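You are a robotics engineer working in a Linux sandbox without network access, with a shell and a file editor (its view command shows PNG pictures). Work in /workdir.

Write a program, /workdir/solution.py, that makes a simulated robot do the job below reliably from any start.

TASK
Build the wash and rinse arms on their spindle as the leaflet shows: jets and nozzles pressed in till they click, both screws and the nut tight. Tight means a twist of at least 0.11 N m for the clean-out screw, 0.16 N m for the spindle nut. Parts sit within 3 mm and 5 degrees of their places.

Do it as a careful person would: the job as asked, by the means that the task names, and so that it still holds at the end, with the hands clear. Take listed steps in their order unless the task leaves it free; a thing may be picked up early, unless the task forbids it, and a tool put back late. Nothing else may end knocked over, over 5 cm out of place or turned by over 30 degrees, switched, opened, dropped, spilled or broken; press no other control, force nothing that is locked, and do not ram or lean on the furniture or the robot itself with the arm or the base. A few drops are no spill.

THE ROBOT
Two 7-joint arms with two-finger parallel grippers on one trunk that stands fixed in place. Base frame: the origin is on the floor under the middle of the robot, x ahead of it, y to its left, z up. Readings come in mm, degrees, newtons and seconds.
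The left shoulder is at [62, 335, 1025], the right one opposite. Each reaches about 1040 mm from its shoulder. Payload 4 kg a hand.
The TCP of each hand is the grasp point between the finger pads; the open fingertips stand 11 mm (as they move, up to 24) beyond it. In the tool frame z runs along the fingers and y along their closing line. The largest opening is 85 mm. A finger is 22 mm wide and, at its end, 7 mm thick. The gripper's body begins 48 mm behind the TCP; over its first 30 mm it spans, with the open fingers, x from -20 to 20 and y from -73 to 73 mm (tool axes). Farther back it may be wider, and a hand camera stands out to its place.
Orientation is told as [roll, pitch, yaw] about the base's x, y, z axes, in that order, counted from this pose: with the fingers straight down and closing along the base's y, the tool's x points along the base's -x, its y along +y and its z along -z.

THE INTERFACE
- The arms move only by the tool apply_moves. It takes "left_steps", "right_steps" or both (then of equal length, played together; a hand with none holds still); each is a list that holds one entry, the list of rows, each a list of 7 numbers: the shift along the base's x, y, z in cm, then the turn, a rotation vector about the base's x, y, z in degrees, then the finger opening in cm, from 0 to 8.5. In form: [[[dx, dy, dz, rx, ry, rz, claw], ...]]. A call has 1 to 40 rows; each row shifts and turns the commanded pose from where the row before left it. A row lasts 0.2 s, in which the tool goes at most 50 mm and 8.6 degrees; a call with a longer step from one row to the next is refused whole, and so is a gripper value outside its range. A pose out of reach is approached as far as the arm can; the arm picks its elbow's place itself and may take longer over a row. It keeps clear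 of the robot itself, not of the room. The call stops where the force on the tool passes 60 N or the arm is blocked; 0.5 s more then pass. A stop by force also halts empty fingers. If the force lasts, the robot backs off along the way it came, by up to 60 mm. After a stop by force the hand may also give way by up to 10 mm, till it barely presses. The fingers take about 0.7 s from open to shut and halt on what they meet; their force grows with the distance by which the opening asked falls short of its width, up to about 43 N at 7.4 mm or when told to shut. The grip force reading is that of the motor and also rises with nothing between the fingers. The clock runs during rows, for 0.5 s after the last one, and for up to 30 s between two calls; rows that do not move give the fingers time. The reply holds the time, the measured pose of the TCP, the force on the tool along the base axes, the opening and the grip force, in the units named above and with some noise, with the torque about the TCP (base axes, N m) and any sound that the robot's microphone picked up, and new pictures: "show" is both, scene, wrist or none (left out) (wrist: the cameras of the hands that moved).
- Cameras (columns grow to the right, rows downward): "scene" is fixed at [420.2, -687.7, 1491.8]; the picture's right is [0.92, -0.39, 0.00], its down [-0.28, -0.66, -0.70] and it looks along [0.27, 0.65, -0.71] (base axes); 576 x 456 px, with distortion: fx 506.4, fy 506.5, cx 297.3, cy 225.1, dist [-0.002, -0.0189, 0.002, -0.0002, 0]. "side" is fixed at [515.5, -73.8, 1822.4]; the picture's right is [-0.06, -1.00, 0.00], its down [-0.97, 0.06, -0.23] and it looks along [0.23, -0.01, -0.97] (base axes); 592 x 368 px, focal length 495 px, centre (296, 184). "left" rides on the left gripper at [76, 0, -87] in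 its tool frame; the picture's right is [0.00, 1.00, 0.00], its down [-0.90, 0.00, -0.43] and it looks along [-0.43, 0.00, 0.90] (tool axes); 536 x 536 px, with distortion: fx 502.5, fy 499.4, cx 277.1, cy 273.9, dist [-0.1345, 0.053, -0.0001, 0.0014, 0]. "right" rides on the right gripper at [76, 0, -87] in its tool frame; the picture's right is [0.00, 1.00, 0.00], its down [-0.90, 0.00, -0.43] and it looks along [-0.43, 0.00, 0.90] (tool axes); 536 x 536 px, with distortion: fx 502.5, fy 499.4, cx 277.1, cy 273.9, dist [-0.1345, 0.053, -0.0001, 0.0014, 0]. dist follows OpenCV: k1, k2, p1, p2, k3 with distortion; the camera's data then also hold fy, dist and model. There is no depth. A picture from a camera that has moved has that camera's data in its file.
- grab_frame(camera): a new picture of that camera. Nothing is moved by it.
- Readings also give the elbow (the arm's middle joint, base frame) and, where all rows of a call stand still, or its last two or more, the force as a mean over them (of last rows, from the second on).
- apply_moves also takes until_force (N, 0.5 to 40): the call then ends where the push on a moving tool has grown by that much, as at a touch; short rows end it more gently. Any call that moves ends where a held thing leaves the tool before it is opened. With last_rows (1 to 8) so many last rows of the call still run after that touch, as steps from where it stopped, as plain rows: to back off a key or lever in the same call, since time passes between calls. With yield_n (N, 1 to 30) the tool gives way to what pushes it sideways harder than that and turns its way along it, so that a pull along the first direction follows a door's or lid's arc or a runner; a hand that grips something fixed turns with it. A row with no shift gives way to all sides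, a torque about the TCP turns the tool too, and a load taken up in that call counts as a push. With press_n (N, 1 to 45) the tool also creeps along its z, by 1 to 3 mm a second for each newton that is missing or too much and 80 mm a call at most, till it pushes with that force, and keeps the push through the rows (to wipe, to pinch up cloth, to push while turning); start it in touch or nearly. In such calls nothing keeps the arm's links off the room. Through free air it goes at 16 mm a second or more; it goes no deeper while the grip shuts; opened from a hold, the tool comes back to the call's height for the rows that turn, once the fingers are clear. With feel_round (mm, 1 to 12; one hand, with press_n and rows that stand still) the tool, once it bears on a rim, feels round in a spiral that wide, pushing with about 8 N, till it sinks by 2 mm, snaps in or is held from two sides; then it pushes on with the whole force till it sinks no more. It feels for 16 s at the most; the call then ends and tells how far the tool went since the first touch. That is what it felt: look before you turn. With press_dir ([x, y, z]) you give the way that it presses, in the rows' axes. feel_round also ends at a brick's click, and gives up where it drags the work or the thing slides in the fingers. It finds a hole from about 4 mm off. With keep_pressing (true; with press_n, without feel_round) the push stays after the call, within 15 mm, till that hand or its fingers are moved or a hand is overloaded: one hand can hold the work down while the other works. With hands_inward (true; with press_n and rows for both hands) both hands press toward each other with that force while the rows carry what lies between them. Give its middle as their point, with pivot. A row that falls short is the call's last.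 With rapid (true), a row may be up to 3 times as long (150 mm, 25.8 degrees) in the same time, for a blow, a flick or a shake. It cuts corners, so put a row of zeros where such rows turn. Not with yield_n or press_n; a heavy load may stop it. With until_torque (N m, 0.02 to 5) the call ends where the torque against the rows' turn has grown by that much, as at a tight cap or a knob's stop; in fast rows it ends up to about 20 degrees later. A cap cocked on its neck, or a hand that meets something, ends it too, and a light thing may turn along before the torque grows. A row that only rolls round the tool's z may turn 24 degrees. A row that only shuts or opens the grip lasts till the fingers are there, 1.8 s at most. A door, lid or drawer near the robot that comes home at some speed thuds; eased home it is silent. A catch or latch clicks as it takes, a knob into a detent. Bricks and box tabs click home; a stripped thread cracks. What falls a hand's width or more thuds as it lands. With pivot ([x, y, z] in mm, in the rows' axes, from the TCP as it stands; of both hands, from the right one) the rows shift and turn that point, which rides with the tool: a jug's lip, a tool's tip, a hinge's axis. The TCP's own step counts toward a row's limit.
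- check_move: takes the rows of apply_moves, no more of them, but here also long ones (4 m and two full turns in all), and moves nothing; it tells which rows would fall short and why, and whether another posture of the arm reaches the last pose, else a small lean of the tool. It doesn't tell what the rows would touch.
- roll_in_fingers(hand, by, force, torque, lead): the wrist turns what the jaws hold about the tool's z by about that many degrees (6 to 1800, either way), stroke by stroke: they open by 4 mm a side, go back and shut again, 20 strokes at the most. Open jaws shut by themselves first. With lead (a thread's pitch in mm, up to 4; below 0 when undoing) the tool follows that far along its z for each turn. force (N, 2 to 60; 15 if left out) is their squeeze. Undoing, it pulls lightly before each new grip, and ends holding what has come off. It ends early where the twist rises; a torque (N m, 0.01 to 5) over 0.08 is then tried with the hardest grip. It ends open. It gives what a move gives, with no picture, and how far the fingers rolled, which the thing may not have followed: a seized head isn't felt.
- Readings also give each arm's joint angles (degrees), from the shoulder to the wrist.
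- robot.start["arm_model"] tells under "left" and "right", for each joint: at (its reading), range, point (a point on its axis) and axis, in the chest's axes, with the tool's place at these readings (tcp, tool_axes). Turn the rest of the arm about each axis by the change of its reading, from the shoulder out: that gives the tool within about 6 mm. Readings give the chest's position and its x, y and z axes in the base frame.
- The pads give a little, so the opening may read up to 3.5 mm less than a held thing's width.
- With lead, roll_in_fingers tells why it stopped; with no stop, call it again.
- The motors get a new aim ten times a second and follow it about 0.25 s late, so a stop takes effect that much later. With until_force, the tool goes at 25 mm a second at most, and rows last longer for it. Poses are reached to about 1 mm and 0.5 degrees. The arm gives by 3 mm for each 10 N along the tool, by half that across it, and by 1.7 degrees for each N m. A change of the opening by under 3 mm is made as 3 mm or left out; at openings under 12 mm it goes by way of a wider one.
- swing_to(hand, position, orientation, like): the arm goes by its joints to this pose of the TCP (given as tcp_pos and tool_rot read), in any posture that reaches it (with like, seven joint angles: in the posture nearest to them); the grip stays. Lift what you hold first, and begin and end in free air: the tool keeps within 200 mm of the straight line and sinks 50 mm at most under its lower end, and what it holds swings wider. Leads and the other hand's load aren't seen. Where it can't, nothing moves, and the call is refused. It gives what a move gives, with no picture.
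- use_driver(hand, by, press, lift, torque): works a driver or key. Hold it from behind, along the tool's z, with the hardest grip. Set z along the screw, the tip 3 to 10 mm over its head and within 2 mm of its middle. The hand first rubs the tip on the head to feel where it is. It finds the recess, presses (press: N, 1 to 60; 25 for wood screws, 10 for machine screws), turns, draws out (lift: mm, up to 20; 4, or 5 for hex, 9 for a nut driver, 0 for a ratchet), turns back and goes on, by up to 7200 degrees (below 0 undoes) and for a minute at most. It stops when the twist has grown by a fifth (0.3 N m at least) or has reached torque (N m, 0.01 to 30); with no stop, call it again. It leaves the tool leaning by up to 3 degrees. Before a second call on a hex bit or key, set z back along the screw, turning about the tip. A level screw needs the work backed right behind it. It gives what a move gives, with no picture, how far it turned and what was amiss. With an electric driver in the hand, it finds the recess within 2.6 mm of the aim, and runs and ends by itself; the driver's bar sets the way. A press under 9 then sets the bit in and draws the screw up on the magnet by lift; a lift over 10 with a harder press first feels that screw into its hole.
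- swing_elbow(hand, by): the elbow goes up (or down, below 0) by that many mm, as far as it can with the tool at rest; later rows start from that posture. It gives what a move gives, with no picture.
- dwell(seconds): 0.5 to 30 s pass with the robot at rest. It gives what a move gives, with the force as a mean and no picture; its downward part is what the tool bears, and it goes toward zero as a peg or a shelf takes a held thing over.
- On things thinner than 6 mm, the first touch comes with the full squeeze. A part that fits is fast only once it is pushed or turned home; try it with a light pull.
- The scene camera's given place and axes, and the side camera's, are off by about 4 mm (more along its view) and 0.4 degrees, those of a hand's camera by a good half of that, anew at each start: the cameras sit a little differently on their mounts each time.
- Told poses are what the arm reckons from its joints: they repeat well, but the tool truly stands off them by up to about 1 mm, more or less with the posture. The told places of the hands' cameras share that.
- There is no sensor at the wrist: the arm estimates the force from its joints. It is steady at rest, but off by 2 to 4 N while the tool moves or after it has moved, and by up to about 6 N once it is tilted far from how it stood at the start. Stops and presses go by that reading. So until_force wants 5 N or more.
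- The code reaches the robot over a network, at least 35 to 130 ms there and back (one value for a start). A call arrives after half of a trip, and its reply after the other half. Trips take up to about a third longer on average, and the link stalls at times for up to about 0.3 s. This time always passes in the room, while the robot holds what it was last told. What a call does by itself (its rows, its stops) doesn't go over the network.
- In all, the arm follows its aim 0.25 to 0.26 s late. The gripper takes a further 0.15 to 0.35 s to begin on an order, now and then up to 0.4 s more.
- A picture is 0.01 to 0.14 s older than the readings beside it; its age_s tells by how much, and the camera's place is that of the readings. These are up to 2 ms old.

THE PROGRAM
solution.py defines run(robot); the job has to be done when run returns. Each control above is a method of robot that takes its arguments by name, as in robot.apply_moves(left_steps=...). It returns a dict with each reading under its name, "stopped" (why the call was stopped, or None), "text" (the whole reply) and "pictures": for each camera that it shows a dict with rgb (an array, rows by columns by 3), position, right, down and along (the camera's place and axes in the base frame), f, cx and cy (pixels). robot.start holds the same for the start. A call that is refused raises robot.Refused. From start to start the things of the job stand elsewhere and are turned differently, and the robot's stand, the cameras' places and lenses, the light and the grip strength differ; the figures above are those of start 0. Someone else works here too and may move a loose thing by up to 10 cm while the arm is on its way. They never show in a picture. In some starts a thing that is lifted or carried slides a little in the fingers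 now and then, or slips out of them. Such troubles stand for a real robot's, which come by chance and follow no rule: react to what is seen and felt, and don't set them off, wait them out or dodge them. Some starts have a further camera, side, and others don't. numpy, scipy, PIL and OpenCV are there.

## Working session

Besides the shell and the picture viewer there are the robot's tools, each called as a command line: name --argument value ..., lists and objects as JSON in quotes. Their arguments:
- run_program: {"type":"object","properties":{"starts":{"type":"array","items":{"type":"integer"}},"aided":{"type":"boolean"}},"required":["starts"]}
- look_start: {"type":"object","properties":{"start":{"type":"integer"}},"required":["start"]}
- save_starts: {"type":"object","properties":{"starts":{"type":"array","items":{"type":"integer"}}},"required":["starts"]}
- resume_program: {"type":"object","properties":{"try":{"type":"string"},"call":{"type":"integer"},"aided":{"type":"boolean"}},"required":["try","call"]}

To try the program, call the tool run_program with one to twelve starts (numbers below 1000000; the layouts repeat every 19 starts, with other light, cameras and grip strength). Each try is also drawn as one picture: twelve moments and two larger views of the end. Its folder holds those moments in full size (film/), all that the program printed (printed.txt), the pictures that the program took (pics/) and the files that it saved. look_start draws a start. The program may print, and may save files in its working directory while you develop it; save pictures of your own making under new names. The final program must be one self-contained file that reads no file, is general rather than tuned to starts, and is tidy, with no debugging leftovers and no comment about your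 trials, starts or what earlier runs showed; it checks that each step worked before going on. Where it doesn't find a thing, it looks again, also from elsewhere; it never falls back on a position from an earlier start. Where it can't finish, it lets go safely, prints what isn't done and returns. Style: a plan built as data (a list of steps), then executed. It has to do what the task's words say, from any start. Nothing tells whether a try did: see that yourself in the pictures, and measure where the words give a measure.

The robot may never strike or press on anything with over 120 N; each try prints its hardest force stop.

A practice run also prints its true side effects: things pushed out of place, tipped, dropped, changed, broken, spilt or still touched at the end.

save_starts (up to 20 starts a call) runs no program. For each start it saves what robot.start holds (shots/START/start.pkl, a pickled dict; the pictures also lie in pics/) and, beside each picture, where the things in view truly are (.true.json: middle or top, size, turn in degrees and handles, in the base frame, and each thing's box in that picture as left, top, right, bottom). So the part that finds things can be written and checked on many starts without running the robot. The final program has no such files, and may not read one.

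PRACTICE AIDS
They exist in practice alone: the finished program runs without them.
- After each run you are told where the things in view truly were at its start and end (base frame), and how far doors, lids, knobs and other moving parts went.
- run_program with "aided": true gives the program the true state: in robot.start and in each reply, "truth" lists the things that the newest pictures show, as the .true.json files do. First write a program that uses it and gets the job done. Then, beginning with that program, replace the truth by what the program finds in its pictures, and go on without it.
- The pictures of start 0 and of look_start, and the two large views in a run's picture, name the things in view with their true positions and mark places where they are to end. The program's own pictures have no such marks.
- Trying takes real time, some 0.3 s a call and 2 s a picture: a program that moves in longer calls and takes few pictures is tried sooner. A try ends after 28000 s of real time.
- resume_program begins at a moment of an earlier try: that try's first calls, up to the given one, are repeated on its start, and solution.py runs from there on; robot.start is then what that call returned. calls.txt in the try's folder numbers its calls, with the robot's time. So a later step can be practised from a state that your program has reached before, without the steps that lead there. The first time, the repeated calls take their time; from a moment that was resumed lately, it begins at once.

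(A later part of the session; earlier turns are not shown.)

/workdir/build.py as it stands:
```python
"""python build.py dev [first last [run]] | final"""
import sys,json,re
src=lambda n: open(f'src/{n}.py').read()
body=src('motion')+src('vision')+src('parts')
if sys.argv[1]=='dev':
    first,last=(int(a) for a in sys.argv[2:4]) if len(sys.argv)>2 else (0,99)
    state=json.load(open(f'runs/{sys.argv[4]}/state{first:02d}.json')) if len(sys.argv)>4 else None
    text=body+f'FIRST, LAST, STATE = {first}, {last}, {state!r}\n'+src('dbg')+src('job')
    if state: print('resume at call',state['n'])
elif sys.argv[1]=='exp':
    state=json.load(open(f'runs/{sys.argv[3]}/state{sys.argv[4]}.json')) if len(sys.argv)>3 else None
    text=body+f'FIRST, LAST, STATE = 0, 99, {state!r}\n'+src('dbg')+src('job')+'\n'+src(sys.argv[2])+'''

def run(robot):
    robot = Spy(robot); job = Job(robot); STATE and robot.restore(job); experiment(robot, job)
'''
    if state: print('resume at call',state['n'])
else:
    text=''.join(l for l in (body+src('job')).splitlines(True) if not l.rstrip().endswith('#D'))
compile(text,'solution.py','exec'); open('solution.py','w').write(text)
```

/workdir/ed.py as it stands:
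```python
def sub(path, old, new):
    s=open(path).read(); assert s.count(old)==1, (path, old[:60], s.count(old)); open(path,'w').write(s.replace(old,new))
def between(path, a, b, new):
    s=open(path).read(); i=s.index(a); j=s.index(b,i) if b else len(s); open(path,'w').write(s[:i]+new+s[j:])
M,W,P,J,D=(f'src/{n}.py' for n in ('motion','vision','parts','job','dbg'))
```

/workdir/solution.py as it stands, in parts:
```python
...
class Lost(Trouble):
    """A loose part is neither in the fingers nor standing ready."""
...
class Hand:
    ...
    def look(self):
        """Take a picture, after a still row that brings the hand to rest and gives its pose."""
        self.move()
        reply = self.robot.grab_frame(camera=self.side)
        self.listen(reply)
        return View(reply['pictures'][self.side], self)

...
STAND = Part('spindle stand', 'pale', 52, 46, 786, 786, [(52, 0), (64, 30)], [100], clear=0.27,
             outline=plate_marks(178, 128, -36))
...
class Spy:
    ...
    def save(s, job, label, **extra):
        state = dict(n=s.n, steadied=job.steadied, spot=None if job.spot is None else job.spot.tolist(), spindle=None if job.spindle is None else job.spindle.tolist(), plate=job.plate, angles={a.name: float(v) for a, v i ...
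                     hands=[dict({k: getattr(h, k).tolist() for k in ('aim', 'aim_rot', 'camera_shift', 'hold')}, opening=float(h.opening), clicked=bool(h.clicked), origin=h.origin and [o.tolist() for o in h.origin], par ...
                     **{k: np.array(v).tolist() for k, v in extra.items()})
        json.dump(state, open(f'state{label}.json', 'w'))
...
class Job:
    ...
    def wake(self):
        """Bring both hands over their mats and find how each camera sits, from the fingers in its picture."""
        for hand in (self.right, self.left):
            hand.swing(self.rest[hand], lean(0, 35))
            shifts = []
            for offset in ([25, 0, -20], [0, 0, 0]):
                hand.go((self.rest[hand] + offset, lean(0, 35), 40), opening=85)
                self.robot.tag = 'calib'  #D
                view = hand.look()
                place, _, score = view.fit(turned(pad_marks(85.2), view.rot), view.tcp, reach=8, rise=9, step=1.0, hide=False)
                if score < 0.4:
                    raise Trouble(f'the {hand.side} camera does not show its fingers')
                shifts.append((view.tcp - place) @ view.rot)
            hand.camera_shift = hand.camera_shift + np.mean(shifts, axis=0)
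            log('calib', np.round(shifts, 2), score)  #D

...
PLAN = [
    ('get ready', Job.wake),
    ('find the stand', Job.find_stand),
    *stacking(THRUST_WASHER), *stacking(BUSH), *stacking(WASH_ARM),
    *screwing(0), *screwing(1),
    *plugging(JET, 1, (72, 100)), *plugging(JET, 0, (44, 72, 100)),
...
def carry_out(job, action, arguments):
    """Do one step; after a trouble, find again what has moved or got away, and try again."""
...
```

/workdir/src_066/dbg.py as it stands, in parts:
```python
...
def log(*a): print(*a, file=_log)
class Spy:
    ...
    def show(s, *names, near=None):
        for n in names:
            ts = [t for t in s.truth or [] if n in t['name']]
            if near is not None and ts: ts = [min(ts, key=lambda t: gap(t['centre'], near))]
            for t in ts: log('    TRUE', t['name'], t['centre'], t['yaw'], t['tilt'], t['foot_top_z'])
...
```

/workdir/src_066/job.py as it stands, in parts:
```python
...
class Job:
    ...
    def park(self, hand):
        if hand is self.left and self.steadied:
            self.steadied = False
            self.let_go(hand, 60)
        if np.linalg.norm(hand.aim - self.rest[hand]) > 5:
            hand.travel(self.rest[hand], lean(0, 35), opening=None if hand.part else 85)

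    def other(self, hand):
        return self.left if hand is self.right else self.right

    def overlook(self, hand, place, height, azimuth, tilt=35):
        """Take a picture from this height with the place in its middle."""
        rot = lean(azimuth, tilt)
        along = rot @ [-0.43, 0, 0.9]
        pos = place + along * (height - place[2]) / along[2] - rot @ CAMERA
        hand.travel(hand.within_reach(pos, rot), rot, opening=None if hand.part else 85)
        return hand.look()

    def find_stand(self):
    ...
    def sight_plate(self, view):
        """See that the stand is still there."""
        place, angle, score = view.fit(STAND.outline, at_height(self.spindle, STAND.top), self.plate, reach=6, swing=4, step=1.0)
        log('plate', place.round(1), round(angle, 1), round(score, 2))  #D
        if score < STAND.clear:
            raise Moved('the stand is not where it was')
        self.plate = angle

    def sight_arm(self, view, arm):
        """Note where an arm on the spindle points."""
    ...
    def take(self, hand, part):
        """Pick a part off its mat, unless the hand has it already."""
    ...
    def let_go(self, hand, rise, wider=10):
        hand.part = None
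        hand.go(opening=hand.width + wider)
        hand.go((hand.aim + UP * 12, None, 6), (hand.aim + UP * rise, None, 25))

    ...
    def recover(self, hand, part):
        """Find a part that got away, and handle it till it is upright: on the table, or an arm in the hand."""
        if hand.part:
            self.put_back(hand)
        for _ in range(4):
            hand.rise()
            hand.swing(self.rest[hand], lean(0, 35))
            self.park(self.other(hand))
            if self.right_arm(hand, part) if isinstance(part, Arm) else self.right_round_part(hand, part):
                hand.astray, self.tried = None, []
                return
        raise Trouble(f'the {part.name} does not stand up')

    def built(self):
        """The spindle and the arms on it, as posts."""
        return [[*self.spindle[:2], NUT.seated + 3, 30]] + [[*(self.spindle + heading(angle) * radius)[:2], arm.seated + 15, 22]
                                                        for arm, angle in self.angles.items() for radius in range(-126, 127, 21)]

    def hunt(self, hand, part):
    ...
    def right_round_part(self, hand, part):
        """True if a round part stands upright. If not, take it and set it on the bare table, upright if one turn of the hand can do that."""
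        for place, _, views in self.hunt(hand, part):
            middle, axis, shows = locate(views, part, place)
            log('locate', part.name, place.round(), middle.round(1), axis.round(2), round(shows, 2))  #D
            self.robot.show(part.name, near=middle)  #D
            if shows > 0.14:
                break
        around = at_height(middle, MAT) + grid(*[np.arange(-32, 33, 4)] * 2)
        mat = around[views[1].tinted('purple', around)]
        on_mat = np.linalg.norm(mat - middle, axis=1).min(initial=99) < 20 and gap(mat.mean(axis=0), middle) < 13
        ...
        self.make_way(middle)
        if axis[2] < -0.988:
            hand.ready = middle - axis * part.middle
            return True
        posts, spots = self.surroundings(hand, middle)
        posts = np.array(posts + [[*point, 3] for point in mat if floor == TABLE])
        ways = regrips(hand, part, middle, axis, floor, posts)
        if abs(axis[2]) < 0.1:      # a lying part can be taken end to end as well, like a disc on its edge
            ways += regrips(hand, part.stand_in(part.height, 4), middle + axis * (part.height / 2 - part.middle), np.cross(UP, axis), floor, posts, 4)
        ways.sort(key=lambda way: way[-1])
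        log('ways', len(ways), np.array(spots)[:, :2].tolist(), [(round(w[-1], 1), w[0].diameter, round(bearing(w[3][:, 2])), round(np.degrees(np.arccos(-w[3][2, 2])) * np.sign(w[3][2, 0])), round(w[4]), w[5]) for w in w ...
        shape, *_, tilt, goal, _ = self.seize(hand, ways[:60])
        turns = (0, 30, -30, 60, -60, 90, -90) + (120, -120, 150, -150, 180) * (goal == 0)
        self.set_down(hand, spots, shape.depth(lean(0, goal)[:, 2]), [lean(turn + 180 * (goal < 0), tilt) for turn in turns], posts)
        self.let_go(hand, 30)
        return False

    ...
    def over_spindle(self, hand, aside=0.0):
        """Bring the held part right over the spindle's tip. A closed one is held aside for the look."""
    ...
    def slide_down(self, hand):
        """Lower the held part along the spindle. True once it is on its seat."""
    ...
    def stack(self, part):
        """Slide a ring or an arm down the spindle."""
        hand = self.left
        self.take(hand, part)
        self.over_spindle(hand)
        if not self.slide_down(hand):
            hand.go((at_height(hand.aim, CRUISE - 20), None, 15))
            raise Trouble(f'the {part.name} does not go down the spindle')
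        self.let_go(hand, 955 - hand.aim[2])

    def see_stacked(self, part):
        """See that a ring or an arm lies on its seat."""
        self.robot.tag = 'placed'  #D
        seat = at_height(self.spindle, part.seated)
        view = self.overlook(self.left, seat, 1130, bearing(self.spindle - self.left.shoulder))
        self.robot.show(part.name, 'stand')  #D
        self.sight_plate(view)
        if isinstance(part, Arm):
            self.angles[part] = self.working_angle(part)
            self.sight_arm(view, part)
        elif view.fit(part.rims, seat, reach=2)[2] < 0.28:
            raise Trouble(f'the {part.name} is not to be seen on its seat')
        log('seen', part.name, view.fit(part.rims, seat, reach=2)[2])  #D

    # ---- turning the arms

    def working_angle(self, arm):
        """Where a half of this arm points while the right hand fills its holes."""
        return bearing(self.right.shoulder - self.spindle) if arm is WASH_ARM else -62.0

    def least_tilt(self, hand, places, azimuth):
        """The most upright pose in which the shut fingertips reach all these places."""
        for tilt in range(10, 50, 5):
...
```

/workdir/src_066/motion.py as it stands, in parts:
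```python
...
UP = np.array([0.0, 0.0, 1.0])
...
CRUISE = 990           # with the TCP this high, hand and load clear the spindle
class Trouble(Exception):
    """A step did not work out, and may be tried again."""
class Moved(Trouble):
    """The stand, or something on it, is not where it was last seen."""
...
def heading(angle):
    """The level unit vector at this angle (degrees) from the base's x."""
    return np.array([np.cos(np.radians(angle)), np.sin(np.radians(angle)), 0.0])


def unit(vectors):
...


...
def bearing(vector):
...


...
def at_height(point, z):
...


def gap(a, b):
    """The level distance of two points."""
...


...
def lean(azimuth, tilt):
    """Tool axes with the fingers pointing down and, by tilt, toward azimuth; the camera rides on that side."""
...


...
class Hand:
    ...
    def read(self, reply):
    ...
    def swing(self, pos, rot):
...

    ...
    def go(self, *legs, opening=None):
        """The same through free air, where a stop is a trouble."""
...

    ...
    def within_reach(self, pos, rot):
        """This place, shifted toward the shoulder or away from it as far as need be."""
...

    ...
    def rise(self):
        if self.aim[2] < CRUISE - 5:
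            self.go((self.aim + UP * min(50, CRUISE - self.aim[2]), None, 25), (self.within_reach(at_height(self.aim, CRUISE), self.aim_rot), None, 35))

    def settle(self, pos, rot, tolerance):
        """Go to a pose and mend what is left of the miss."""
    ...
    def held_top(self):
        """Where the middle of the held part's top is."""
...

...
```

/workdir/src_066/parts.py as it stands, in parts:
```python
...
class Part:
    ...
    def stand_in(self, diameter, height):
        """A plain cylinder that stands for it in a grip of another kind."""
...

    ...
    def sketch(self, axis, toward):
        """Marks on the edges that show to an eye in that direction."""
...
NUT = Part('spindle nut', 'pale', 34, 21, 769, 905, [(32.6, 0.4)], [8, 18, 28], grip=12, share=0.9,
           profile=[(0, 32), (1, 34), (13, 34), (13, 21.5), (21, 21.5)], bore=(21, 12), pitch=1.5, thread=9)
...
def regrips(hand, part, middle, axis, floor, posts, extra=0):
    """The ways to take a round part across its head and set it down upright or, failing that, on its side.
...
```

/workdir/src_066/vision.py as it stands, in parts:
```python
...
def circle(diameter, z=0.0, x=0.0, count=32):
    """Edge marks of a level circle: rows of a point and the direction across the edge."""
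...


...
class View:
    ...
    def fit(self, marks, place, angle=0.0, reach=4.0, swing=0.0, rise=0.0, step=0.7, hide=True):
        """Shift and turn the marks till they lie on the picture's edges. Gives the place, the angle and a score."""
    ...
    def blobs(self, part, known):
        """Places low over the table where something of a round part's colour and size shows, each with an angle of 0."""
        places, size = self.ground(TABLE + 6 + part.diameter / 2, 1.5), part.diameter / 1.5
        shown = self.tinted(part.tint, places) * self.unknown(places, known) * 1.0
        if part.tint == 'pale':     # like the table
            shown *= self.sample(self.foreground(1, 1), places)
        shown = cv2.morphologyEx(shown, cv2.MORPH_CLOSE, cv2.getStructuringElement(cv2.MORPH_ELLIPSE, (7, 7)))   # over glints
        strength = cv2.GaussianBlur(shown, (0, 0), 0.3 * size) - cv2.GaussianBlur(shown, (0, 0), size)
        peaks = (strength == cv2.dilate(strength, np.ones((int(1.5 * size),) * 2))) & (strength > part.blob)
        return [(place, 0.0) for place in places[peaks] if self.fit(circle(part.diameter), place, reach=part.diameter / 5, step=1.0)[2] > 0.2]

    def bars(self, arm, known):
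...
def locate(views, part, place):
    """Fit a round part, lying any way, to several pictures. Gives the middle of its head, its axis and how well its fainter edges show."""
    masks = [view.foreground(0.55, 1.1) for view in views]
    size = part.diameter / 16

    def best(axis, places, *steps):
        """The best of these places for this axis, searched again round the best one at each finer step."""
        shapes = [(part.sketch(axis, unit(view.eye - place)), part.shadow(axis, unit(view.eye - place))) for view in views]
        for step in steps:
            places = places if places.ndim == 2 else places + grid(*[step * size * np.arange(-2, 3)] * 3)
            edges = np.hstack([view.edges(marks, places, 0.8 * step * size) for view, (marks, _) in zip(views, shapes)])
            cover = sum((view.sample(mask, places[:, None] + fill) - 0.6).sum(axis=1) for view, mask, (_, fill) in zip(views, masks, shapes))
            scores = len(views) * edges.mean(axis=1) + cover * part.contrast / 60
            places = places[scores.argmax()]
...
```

```bash
cd /workdir && cp -r src src_067 && python - <<'EOF'
from ed import *
sub(J,'''        self.take(hand, part)
        self.over_spindle(hand)
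        if not self.slide_down(hand):
            hand.go((at_height(hand.aim, CRUISE - 20), None, 15))
            raise Trouble(f'the {part.name} does not go down the spindle')
        self.let_go(hand, 955 - hand.aim[2])
''','''        self.take(hand, part)
        try:
            self.over_spindle(hand)
            if not self.slide_down(hand):
                hand.go((at_height(hand.aim, CRUISE - 20), None, 15))
                raise Trouble(f'the {part.name} does not go down the spindle')
            self.let_go(hand, 955 - hand.aim[2])
        except Lost:
            if gap(hand.held_top(), self.spindle) > 30 or not self.on_seat(part):
                raise
            hand.astray = None      # it has slipped down the spindle

    def on_seat(self, part):
        """Whether a ring or an arm's hub shows on its seat. The look is aslant, so that its height tells."""
        hand, middle = self.left, at_height(self.spindle, part.seated - part.middle)
        self.robot.tag = 'placed'  #D
        hand.rise()
        view = self.overlook(hand, middle, 1100, bearing(middle - hand.shoulder), tilt=60)
        self.robot.show(part.name, 'stand')  #D
        self.swing_home(hand)
        log('seen', part.name, view.fit(part.sketch(-UP, unit(view.eye - middle)), middle, reach=2)[2])  #D
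        return view.fit(part.sketch(-UP, unit(view.eye - middle)), middle, reach=2)[2] > 0.34
''')
s=open(J).read()
a=s.index('    def see_stacked(self, part):'); b=s.index('    # ---- turning the arms')
s=s[:a]+'''    def see_stacked(self, part):
        """See that a ring or an arm lies on its seat, and where an arm points."""
        if isinstance(part, Arm):
            self.robot.tag = 'placed'  #D
            view = self.overlook(self.left, at_height(self.spindle, part.seated), 1130, bearing(self.spindle - self.left.shoulder))
            self.robot.show(part.name, 'stand')  #D
            self.sight_plate(view)
            self.angles[part] = self.working_angle(part)
            self.sight_arm(view, part)
        elif not self.on_seat(part):
            raise Moved(f'the {part.name} is not to be seen on its seat')

'''+s[b:]
open(J,'w').write(s)
sub(J,'''    def other(self, hand):
''','''    def swing_home(self, hand):
        """Bring a hand over its mat with the arm in its easy posture, whatever posture it has drifted into."""
        hand.rise()
        hand.swing(self.rest[hand], lean(0, 35))

    def other(self, hand):
''')
sub(J,'''            hand.rise()
            hand.swing(self.rest[hand], lean(0, 35))
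            self.park(self.other(hand))
''','''            self.swing_home(hand)
            self.park(self.other(hand))
''')
EOF
grep -n "def carry_out" -A 40 src/job.py; awk 'length>140 && !/#D$/ {print FILENAME": "FNR": "length}' src/motion.py src/vision.py src/parts.py src/job.py
```

```text
806:def carry_out(job, action, arguments):
807-    """Do one step; after a trouble, find again what has moved or got away, and try again."""
808-    moved = False
809-    for attempt in range(ATTEMPTS):
810-        try:
811-            if moved:
812-                job.find_stand()
813-                moved = False
814-            for hand in (job.right, job.left):
815-                if hand.astray:
816-                    job.recover(hand, hand.astray)
817-            return action(job, *arguments)
818-        except Trouble as trouble:
819-            log('TROUBLE', trouble)  #D
820-            moved |= isinstance(trouble, Moved)
821-            if attempt == ATTEMPTS - 1:
822-                raise
823-
824-
825-def run(robot):
826-    robot = Spy(robot)  #D
827-    job = Job(robot)
828-    for number, (name, action, *arguments) in enumerate(PLAN):
829-        if robot.skip(job, number, name): continue  #D
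830-        try:
831-            carry_out(job, action, arguments)
832-        except (Trouble, Failure, robot.Refused) as trouble:
833-            print(f'Stopped at {number}, because {trouble}.'); PLAN[number:] = []  #D
834-            print(f'Stopped, because {trouble}. Not done:', *(step[0] for step in PLAN[number:]), sep='\n- ')
835-            for hand in (job.right, job.left):
836-                with contextlib.suppress(Trouble, robot.Refused):
837-                    job.put_back(hand)
838-                    job.park(hand)
839-            return
840-    print('The arms are built.')
src/motion.py: 243: 152
src/vision.py: 170: 142
src/vision.py: 211: 141
src/job.py: 302: 141
src/job.py: 323: 150
src/job.py: 655: 143
```

```bash
cd /workdir && python - <<'EOF'
from ed import *
sub(J,'''        hand.rise()
        hand.swing(self.rest[hand], lean(0, 35))

    def other''','''        hand.rise()
        with contextlib.suppress(self.robot.Refused):
            hand.swing(self.rest[hand], lean(0, 35))
        self.park(hand)

    def other''')
sub(J,'''        try:
            if moved:
                job.find_stand()
''','''        try:
            for hand in (job.right, job.left):
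                if hand.short:
                    job.swing_home(hand)
            if moved:
                job.find_stand()
''')
sub(M,'''            self.go((self.aim + UP * min(50, CRUISE - self.aim[2]), None, 25), (self.within_reach(at_height(self.aim, CRUISE), self.aim_rot), None, 35))
''','''            self.go((self.aim + UP * min(50, CRUISE - self.aim[2]), None, 25),
                    (self.within_reach(at_height(self.aim, CRUISE), self.aim_rot), None, 35))
''')
sub(W,'''        return [(place, 0.0) for place in places[peaks] if self.fit(circle(part.diameter), place, reach=part.diameter / 5, step=1.0)[2] > 0.2]
''','''        rim = circle(part.diameter)
        return [(place, 0.0) for place in places[peaks] if self.fit(rim, place, reach=part.diameter / 5, step=1.0)[2] > 0.2]
''')
sub(W,'''    """Fit a round part, lying any way, to several pictures. Gives the middle of its head, its axis and how well its fainter edges show."""
''','''    """Fit a round part, lying any way, to several pictures.

    Gives the middle of its head, its axis and how well its fainter edges show.
    """
''')
sub(J,'''        return [[*self.spindle[:2], NUT.seated + 3, 30]] + [[*(self.spindle + heading(angle) * radius)[:2], arm.seated + 15, 22]
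                                                        for arm, angle in self.angles.items() for radius in range(-126, 127, 21)]
''','''        arms = [[*(self.spindle + heading(angle) * radius)[:2], arm.seated + 15, 22]
                for arm, angle in self.angles.items() for radius in range(-126, 127, 21)]
        return [[*self.spindle[:2], NUT.seated + 3, 30], *arms]
''')
sub(J,'''        """True if a round part stands upright. If not, take it and set it on the bare table, upright if one turn of the hand can do that."""
''','''        """True if a round part stands upright. If not, set it on the bare table, upright if one turn of the hand can do that."""
''')
sub(J,'''            ways += regrips(hand, part.stand_in(part.height, 4), middle + axis * (part.height / 2 - part.middle), np.cross(UP, axis), floor, posts, 4)
''','''            centre = middle + axis * (part.height / 2 - part.middle)
            ways += regrips(hand, part.stand_in(part.height, 4), centre, np.cross(UP, axis), floor, posts, extra=4)
''')
EOF
sed -n 645,665p src/job.py; grep -n "except self.robot.Refused as refusal" -A 3 src/motion.py; grep -n "def sight_spindle" -A 22 src/job.py
```

```text
            self.withdraw(part)
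            self.reject(part, 'does not click')
        self.spot = None

    def steady(self, arm, half):
        """Hold a half of the arm with the left hand, so that it stays put."""
        hand = self.left
        self.park(self.right)
        for height in (57, 32):
            angle = self.angles[arm] + 180 * half
            rot = lean(angle + 180, 35)
            grasp = at_height(self.spindle, arm.bar - 11) + heading(angle) * 85 - toe(rot, arm.breadth)
            hand.travel(grasp + UP * height, rot, opening=arm.breadth + 24)
            self.robot.tag = 'bar'  #D
            hub, angle, score = hand.look().fit(arm.marks, at_height(self.spindle, arm.seated), self.angles[arm], reach=2.5, swing=8, step=0.8)
            log('bar', hub.round(1), round(angle, 1), round(score, 2))  #D
            if score < 0.25:
                raise Moved(f'the {arm.name} is not where it was')
            self.angles[arm] = angle
        rot = lean(angle + 180 * half + 180, 35)
        grasp = at_height(hub, arm.bar - 11) + heading(angle + 180 * half) * 85 - toe(rot, arm.breadth)
178:        except self.robot.Refused as refusal:
179-            log('REFUSED', refusal)  #D
180-            return False
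181-        text = self.robot.check_move(**self.steps([[*(pos + UP * 60 - self.aim), 0, 0, 0], [0, 0, -60, 0, 0, 0]]))['text']
81:    def sight_spindle(self, view):
82-        """Measure the spindle's place anew in a close picture."""
83-        place, angle, score = view.fit(STAND.marks, at_height(self.spindle, STAND.top), self.plate, reach=6, swing=3, step=1.0)
84-        tip, _, tip_score = view.fit(TIP_MARKS, at_height(self.spindle, SPINDLE_TIP), reach=4.5, step=0.4, hide=False)
85-        log('spindle', place.round(1), round(angle, 1), round(score, 2), tip.round(2), round(tip_score, 2))  #D
86-        if tip_score < 0.3 or score < 0.15:
87-            raise Moved('the stand is not where it was')
88-        self.spindle = tip
89-
90-    def sight_plate(self, view):
91-        """See that the stand is still there."""
92-        place, angle, score = view.fit(STAND.outline, at_height(self.spindle, STAND.top), self.plate, reach=6, swing=4, step=1.0)
93-        log('plate', place.round(1), round(angle, 1), round(score, 2))  #D
94-        if score < STAND.clear:
95-            raise Moved('the stand is not where it was')
96-        self.plate = angle
97-
98-    def sight_arm(self, view, arm):
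99-        """Note where an arm on the spindle points."""
100-        _, angle, score = view.fit(arm.outline, at_height(self.spindle, arm.seated), self.angles[arm], reach=3, swing=90, step=1.2)
101-        log('arm', arm.name, round(angle, 1), round(score, 2), 'expected', round(self.angles[arm], 1))  #D
102-        self.robot.show(arm.name, 'stand')  #D
103-        if score < 0.25:
```

```bash
cd /workdir && python - <<'EOF'
from ed import *
sub(M,'''        except self.robot.Refused as refusal:
            log('REFUSED', refusal)  #D
''','''        except self.robot.Refused:
            log('REFUSED')  #D
''')
sub(J,'''        place, angle, score = view.fit(STAND.marks, at_height(self.spindle, STAND.top), self.plate, reach=6, swing=3, step=1.0)
''','''        _, _, score = view.fit(STAND.marks, at_height(self.spindle, STAND.top), self.plate, reach=6, swing=3, step=1.0)
''')
sub(J,"log('spindle', place.round(1), round(angle, 1), round(score, 2),","log('spindle', round(score, 2),")
sub(J,'''        place, angle, score = view.fit(STAND.outline, at_height(self.spindle, STAND.top), self.plate, reach=6, swing=4, step=1.0)
        log('plate', place.round(1), round(angle, 1), round(score, 2))  #D
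''','''        _, angle, score = view.fit(STAND.outline, at_height(self.spindle, STAND.top), self.plate, reach=6, swing=4, step=1.0)
        log('plate', round(angle, 1), round(score, 2))  #D
''')
sub(J,'''            hub, angle, score = hand.look().fit(arm.marks, at_height(self.spindle, arm.seated), self.angles[arm], reach=2.5, swing=8, step=0.8)
''','''            view = hand.look()
            hub, angle, score = view.fit(arm.marks, at_height(self.spindle, arm.seated), self.angles[arm], reach=2.5, swing=8, step=0.8)
''')
EOF
cat > src/e17.py <<'EOF'
def experiment(robot, job):
    rng = np.random.default_rng(int(abs(robot.start['left_tcp_pos'][0] * 10 + robot.start['right_tcp_pos'][1] * 77)))
    real, dropped = job.slide_down, set()
    def slide_down(hand):
        part = hand.part
        if part in dropped or rng.random() < 0.4: return real(hand)
        dropped.add(part); hand.part = None
        hand.go(opening=part.diameter + 8)
        log('DROPPED', part.name)
        raise Lost(hand, part, 'dropped')
    job.slide_down = slide_down
    wrong = {int(rng.choice([2, 4, 6])), int(rng.choice([8, 10, 12, 13, 15])), int(rng.choice([18, 20, 22, 25, 29, 31, 33]))}
    for k, (name, action, *arguments) in enumerate(PLAN):
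        log(f'=== {k} {name} call {robot.n}')
        try:
            if k in wrong:
                off = heading(rng.uniform(0, 360)) * rng.uniform(20, 100); job.spindle = job.spindle + off; log('CORRUPT', off.round())
            robot.save(job, f'{k:02d}', step=k)
            carry_out(job, action, arguments)
        except (Trouble, Failure, robot.Refused) as t:
            print('stopped at', k, name, t); log('STOPPED', t); return
    print('done')
EOF
python build.py exp e17; python -m pyflakes solution.py 2>&1 | head
```

```text
python3.13: No module named pyflakes
```

run_program --starts '[350,352,353,354,355]' --aided true

```text
start 350: the program ran to its end; ended at 1487 s after 807 calls; force stops 0; side effects: none; picture: runs/068_start350/film.png
truly, at the start (base frame, mm): spindle stand middle [735.0, -54.0, 820.0], turned -77.0 degrees; thrust washer middle [643.0, 348.0, 752.0], turned -94.0 degrees; bearing bush middle [639.0, 290.0, 765.0], turned -94.0 degrees; wash arm middle [788.0, 225.0, 764.0], turned -94.0 degrees; arm spacer middle [635.0, 236.0, 759.0], turned -94.0 degrees; rinse arm middle [714.0, 230.0, 760.0], turned -94.0 degrees; top washer middle [631.0, 183.0, 752.0], turned -94.0 degrees; clean-out screw middle [790.0, -420.0, 765.0], turned -90.0 degrees; clean-out screw middle [725.0, -420.0, 765.0], turned -90.0 degrees; wash jet middle [790.0, -265.0, 759.0], turned -90.0 degrees; wash jet middle [790.0, -315.0, 759.0], turned -90.0 degrees; wash jet middle [790.0, -365.0, 759.0], turned -90.0 degrees; wash jet middle [725.0, -265.0, 759.0], turned -90.0 degrees; wash jet middle [725.0, -315.0, 759.0], turned -90.0 degrees; wash jet middle [725.0, -365.0, 759.0], turned -90.0 degrees; rinse nozzle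 middle [660.0, -265.0, 758.0], turned -90.0 degrees
truly, at the end (base frame, mm): spindle stand middle [735.0, -54.0, 820.0], turned -77.0 degrees; thrust washer middle [735.0, -54.0, 790.0], turned -70.0 degrees; bearing bush middle [735.0, -55.0, 812.0], turned -30.0 degrees; wash arm middle [735.0, -55.0, 811.0], turned -76.0 degrees; arm spacer middle [735.0, -55.0, 840.0], turned -118.0 degrees; rinse arm middle [735.0, -54.0, 863.0], turned -76.0 degrees; top washer middle [735.0, -54.0, 879.0], turned -51.0 degrees; clean-out screw middle [767.0, -177.0, 827.0], turned 12.0 degrees; clean-out screw middle [704.0, 67.0, 827.0], turned -169.0 degrees; wash jet middle [711.0, 42.0, 824.0], turned -169.0 degrees; wash jet middle [718.0, 15.0, 824.0], turned -169.0 degrees; wash jet middle [746.0, -97.0, 824.0], turned 12.0 degrees; wash jet middle [725.0, -12.0, 824.0], turned -169.0 degrees; wash jet middle [753.0, -124.0, 824.0], turned 11.0 degrees; wash jet middle [760.0, -152.0, 824.0], turned 11.0 degrees; rinse nozzle middle [763.0, -163.0, 874.0], turned -90.0 degrees
done

start 352: the program ran to its end; ended at 986 s after 560 calls; force stops 0; side effects: none; picture: runs/068_start352/film.png
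truly, at the start (base frame, mm): spindle stand middle [717.0, -100.0, 820.0], turned -79.0 degrees; thrust washer middle [713.0, 376.0, 752.0], turned -113.0 degrees; bearing bush middle [690.0, 322.0, 765.0], turned -113.0 degrees; wash arm middle [810.0, 212.0, 764.0], turned -113.0 degrees; arm spacer middle [669.0, 273.0, 759.0], turned -113.0 degrees; rinse arm middle [742.0, 241.0, 760.0], turned -113.0 degrees; top washer middle [647.0, 223.0, 752.0], turned -113.0 degrees; clean-out screw middle [790.0, -420.0, 765.0], turned -90.0 degrees; clean-out screw middle [725.0, -420.0, 765.0], turned -90.0 degrees; wash jet middle [790.0, -265.0, 759.0], turned -90.0 degrees; wash jet middle [790.0, -315.0, 759.0], turned -90.0 degrees; wash jet middle [790.0, -365.0, 759.0], turned -90.0 degrees; wash jet middle [725.0, -265.0, 759.0], turned -90.0 degrees; wash jet middle [725.0, -315.0, 759.0], turned -90.0 degrees; wash jet middle [725.0, -365.0, 759.0], turned -90.0 degrees; rinse nozzle middle [660.0, -265.0, 758.0], turned -90.0 degrees
truly, at the end (base frame, mm): spindle stand middle [717.0, -100.0, 820.0], turned -79.0 degrees; thrust washer middle [718.0, -101.0, 790.0], turned -147.0 degrees; bearing bush middle [717.0, -100.0, 812.0], turned -135.0 degrees; wash arm middle [718.0, -99.0, 833.0], turned 171.0 degrees; arm spacer middle [669.0, 273.0, 759.0], turned -113.0 degrees; rinse arm middle [742.0, 241.0, 760.0], turned -113.0 degrees; top washer middle [647.0, 223.0, 752.0], turned -113.0 degrees; clean-out screw middle [790.0, -420.0, 765.0], turned -90.0 degrees; clean-out screw middle [725.0, -420.0, 765.0], turned -90.0 degrees; wash jet middle [790.0, -265.0, 759.0], turned -90.0 degrees; wash jet middle [790.0, -315.0, 759.0], turned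 -90.0 degrees; wash jet middle [790.0, -365.0, 759.0], turned -90.0 degrees; wash jet middle [725.0, -265.0, 759.0], turned -90.0 degrees; wash jet middle [725.0, -315.0, 759.0], turned -90.0 degrees; wash jet middle [725.0, -365.0, 759.0], turned -90.0 degrees; rinse nozzle middle [660.0, -265.0, 758.0], turned -90.0 degrees
stopped at 6 slide the wash arm down the spindle the wash arm is not to be found

start 353: the program ran to its end; ended at 1690 s after 959 calls; force stops 0; side effects: none; picture: runs/068_start353/film.png
truly, at the start (base frame, mm): spindle stand middle [742.0, -119.0, 820.0], turned -85.0 degrees; thrust washer middle [599.0, 332.0, 752.0], turned -73.0 degrees; bearing bush middle [616.0, 276.0, 765.0], turned -73.0 degrees; wash arm middle [779.0, 269.0, 764.0], turned -73.0 degrees; arm spacer middle [631.0, 225.0, 759.0], turned -73.0 degrees; rinse arm middle [708.0, 248.0, 760.0], turned -73.0 degrees; top washer middle [647.0, 173.0, 752.0], turned -73.0 degrees; clean-out screw middle [790.0, -420.0, 765.0], turned -90.0 degrees; clean-out screw middle [725.0, -420.0, 765.0], turned -90.0 degrees; wash jet middle [790.0, -265.0, 759.0], turned -90.0 degrees; wash jet middle [790.0, -315.0, 759.0], turned -90.0 degrees; wash jet middle [790.0, -365.0, 759.0], turned -90.0 degrees; wash jet middle [725.0, -265.0, 759.0], turned -90.0 degrees; wash jet middle [725.0, -315.0, 759.0], turned -90.0 degrees; wash jet middle [725.0, -365.0, 759.0], turned -90.0 degrees; rinse nozzle middle [660.0, -265.0, 758.0], turned -90.0 degrees
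truly, at the end (base frame, mm): spindle stand middle [742.0, -119.0, 820.0], turned -85.0 degrees; thrust washer middle [742.0, -119.0, 790.0], turned 121.0 degrees; bearing bush middle [742.0, -119.0, 812.0], turned -175.0 degrees; wash arm middle [742.0, -119.0, 811.0], turned -85.0 degrees; arm spacer middle [742.0, -119.0, 840.0], turned -36.0 degrees; rinse arm middle [742.0, -119.0, 863.0], turned -85.0 degrees; top washer middle [742.0, -119.0, 879.0], turned -36.0 degrees; clean-out screw middle [754.0, -245.0, 827.0], turned 2.0 degrees; clean-out screw middle [731.0, 6.0, 827.0], turned -172.0 degrees; wash jet middle [746.0, -163.0, 824.0], turned -148.0 degrees; wash jet middle [736.0, -47.0, 824.0], turned -177.0 degrees; wash jet middle [733.0, -20.0, 824.0], turned 176.0 degrees; wash jet middle [738.0, -75.0, 824.0], turned -177.0 degrees; wash jet middle [749.0, -191.0, 824.0], turned -1.0 degrees; wash jet middle [752.0, -219.0, 824.0], turned 3.0 degrees; rinse nozzle middle [752.0, -230.0, 874.0], turned -100.0 degrees
done

start 354: the program ran to its end; ended at 1453 s after 827 calls; force stops 0; side effects: none; picture: runs/068_start354/film.png
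truly, at the start (base frame, mm): spindle stand middle [715.0, -54.0, 820.0], turned -117.0 degrees; thrust washer middle [658.0, 340.0, 752.0], turned -86.0 degrees; bearing bush middle [662.0, 282.0, 765.0], turned -86.0 degrees; wash arm middle [820.0, 240.0, 764.0], turned -86.0 degrees; arm spacer middle [666.0, 228.0, 759.0], turned -86.0 degrees; rinse arm middle [746.0, 234.0, 760.0], turned -86.0 degrees; top washer middle [671.0, 174.0, 752.0], turned -86.0 degrees; clean-out screw middle [790.0, -420.0, 765.0], turned -90.0 degrees; clean-out screw middle [725.0, -420.0, 765.0], turned -90.0 degrees; wash jet middle [790.0, -265.0, 759.0], turned -90.0 degrees; wash jet middle [790.0, -315.0, 759.0], turned -90.0 degrees; wash jet middle [790.0, -365.0, 759.0], turned -90.0 degrees; wash jet middle [725.0, -265.0, 759.0], turned -90.0 degrees; wash jet middle [725.0, -315.0, 759.0], turned -90.0 degrees; wash jet middle [725.0, -365.0, 759.0], turned -90.0 degrees; rinse nozzle middle [660.0, -265.0, 758.0], turned -90.0 degrees
truly, at the end (base frame, mm): spindle stand middle [715.0, -54.0, 820.0], turned -117.0 degrees; thrust washer middle [715.0, -55.0, 790.0], turned -98.0 degrees; bearing bush middle [715.0, -55.0, 812.0], turned -27.0 degrees; wash arm middle [715.0, -55.0, 811.0], turned -117.0 degrees; arm spacer middle [715.0, -54.0, 840.0], turned -79.0 degrees; rinse arm middle [715.0, -55.0, 863.0], turned 63.0 degrees; top washer middle [715.0, -55.0, 879.0], turned 103.0 degrees; clean-out screw middle [658.0, -167.0, 827.0], turned -31.0 degrees; clean-out screw middle [772.0, 57.0, 827.0], turned 149.0 degrees; wash jet middle [695.0, -94.0, 824.0], turned -30.0 degrees; wash jet middle [748.0, 9.0, 824.0], turned 149.0 degrees; wash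 jet middle [760.0, 34.0, 824.0], turned 149.0 degrees; wash jet middle [735.0, -16.0, 824.0], turned 149.0 degrees; wash jet middle [683.0, -119.0, 824.0], turned -28.0 degrees; wash jet middle [670.0, -144.0, 824.0], turned -27.0 degrees; rinse nozzle middle [766.0, 45.0, 874.0], turned 53.0 degrees
done

start 355: the program ran to its end; ended at 972 s after 568 calls; force stops 0; side effects: none; picture: runs/068_start355/film.png
truly, at the start (base frame, mm): spindle stand middle [748.0, -90.0, 820.0], turned -81.0 degrees; thrust washer middle [618.0, 363.0, 752.0], turned -88.0 degrees; bearing bush middle [620.0, 305.0, 765.0], turned -88.0 degrees; wash arm middle [775.0, 257.0, 764.0], turned -88.0 degrees; arm spacer middle [621.0, 251.0, 759.0], turned -88.0 degrees; rinse arm middle [701.0, 254.0, 760.0], turned -88.0 degrees; top washer middle [623.0, 197.0, 752.0], turned -88.0 degrees; clean-out screw middle [790.0, -420.0, 765.0], turned -90.0 degrees; clean-out screw middle [725.0, -420.0, 765.0], turned -90.0 degrees; wash jet middle [790.0, -265.0, 759.0], turned -90.0 degrees; wash jet middle [790.0, -315.0, 759.0], turned -90.0 degrees; wash jet middle [790.0, -365.0, 759.0], turned -90.0 degrees; wash jet middle [725.0, -265.0, 759.0], turned -90.0 degrees; wash jet middle [725.0, -315.0, 759.0], turned -90.0 degrees; wash jet middle [725.0, -365.0, 759.0], turned -90.0 degrees; rinse nozzle middle [660.0, -265.0, 758.0], turned -90.0 degrees
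truly, at the end (base frame, mm): spindle stand middle [748.0, -90.0, 820.0], turned -81.0 degrees; thrust washer middle [748.0, -90.0, 790.0], turned -140.0 degrees; bearing bush middle [748.0, -91.0, 812.0], turned -116.0 degrees; wash arm middle [747.0, -91.0, 829.0], turned -56.0 degrees; arm spacer middle [621.0, 251.0, 759.0], turned -88.0 degrees; rinse arm middle [701.0, 254.0, 760.0], turned -88.0 degrees; top washer middle [623.0, 197.0, 752.0], turned -88.0 degrees; clean-out screw middle [790.0, -420.0, 765.0], turned -90.0 degrees; clean-out screw middle [725.0, -420.0, 765.0], turned -90.0 degrees; wash jet middle [790.0, -265.0, 759.0], turned -90.0 degrees; wash jet middle [790.0, -315.0, 759.0], turned -90.0 degrees; wash jet middle [790.0, -365.0, 759.0], turned -90.0 degrees; wash jet middle [725.0, -265.0, 759.0], turned -90.0 degrees; wash jet middle [725.0, -315.0, 759.0], turned -90.0 degrees; wash jet middle [725.0, -365.0, 759.0], turned -90.0 degrees; rinse nozzle middle [660.0, -265.0, 758.0], turned -90.0 degrees
stopped at 6 slide the wash arm down the spindle the wash arm is not to be found
```

```bash
cd /workdir; for r in runs/068_*; do echo $r; grep -h "DROPPED\|CORRUPT\|TROUBLE\|^seen\|STOPPED" $r/log.txt | cut -c1-90 | tr '\n' ';'; echo; done
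```

```text
runs/068_start350
CORRUPT [21. 49.  0.];TROUBLE the stand is not where it was;seen thrust washer 0.510234534740448;seen bearing bush 0.45461997389793396;CORRUPT [30. 22.  0.];TROUBLE the hole for the wash jet is not to be seen;seen arm spacer 0.5009534955024719;CORRUPT [-81. -21.   0.];TROUBLE the stand is not where it was;DROPPED top washer;seen top washer 0.49927660822868347;seen top washer 0.5063509941101074;
runs/068_start352
CORRUPT [ 65. -28.   0.];TROUBLE the stand is not where it was;DROPPED thrust washer;seen thrust washer 0.5681609511375427;seen thrust washer 0.568069577217102;DROPPED bearing bush;seen bearing bush 0.5117373466491699;seen bearing bush 0.5083051323890686;DROPPED wash arm;seen wash arm 0.2852430045604706;TROUBLE the wash arm dropped;TROUBLE the wash arm is not to be found;TROUBLE the wash arm is not to be found;TROUBLE the wash arm is not to be found;TROUBLE the wash arm is not to be found;TROUBLE the wash arm is not to be found;STOPPED the wash arm is not to be found;
runs/068_start353
DROPPED thrust washer;seen thrust washer 0.5700761079788208;seen thrust washer 0.5681169033050537;seen bearing bush 0.20020896196365356;TROUBLE the bearing bush has slipped out of the fingers;seen bearing bush 0.5144112706184387;CORRUPT [ 67. -42.   0.];TROUBLE the stand is not where it was;DROPPED wash arm;seen wash arm 0.4351932108402252;CORRUPT [61. -7.  0.];TROUBLE the hole for the wash jet is not to be seen;TROUBLE the wash jet has slipped out of the fingers;DROPPED arm spacer;seen arm spacer 0.5752465128898621;seen arm spacer 0.5725589990615845;CORRUPT [  5. -67.   0.];TROUBLE the stand is not where it was;DROPPED top washer;seen top washer 0.5537585020065308;seen top washer 0.5550597310066223;
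runs/068_start354
DROPPED thrust washer;seen thrust washer 0.5349822640419006;seen thrust washer 0.5319368839263916;CORRUPT [ 23. -38.   0.];TROUBLE the stand is not where it was;DROPPED bearing bush;seen bearing bush 0.48174095153808594;seen bearing bush 0.48009514808654785;DROPPED wash arm;seen wash arm 0.40962427854537964;CORRUPT [ 7. 98.  0.];TROUBLE the hole for the wash jet is not to be seen;seen arm spacer 0.5242589116096497;DROPPED top washer;seen top washer 0.5172576904296875;seen top washer 0.5104845762252808;CORRUPT [ 46. -75.   0.];TROUBLE the stand is not where it was;
runs/068_start355
DROPPED thrust washer;seen thrust washer 0.5452456474304199;seen thrust washer 0.538918137550354;CORRUPT [-27. -60.   0.];TROUBLE the stand is not where it was;DROPPED bearing bush;seen bearing bush 0.465989887714386;seen bearing bush 0.4709267318248749;DROPPED wash arm;seen wash arm 0.24666860699653625;TROUBLE the wash arm dropped;TROUBLE the wash arm is not to be found;TROUBLE the wash arm is not to be found;TROUBLE the wash arm is not to be found;TROUBLE the wash arm is not to be found;TROUBLE the wash arm is not to be found;STOPPED the wash arm is not to be found;
```

```bash
cd /workdir && python build.py final && cp solution.py final_069.py && cp -r src src_069 && awk 'length>140 {print FNR": "length}' solution.py; grep -n "log(\|robot.tag\|robot.show\|truth\|#D" solution.py
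```

```text
483: 141
304:        self.tones, self.blurred = np.log(self.rgb + 25), {}
465:        change = cv2.GaussianBlur(self.tones - np.log(ground * shade + 25), (0, 0), 0.7)
```

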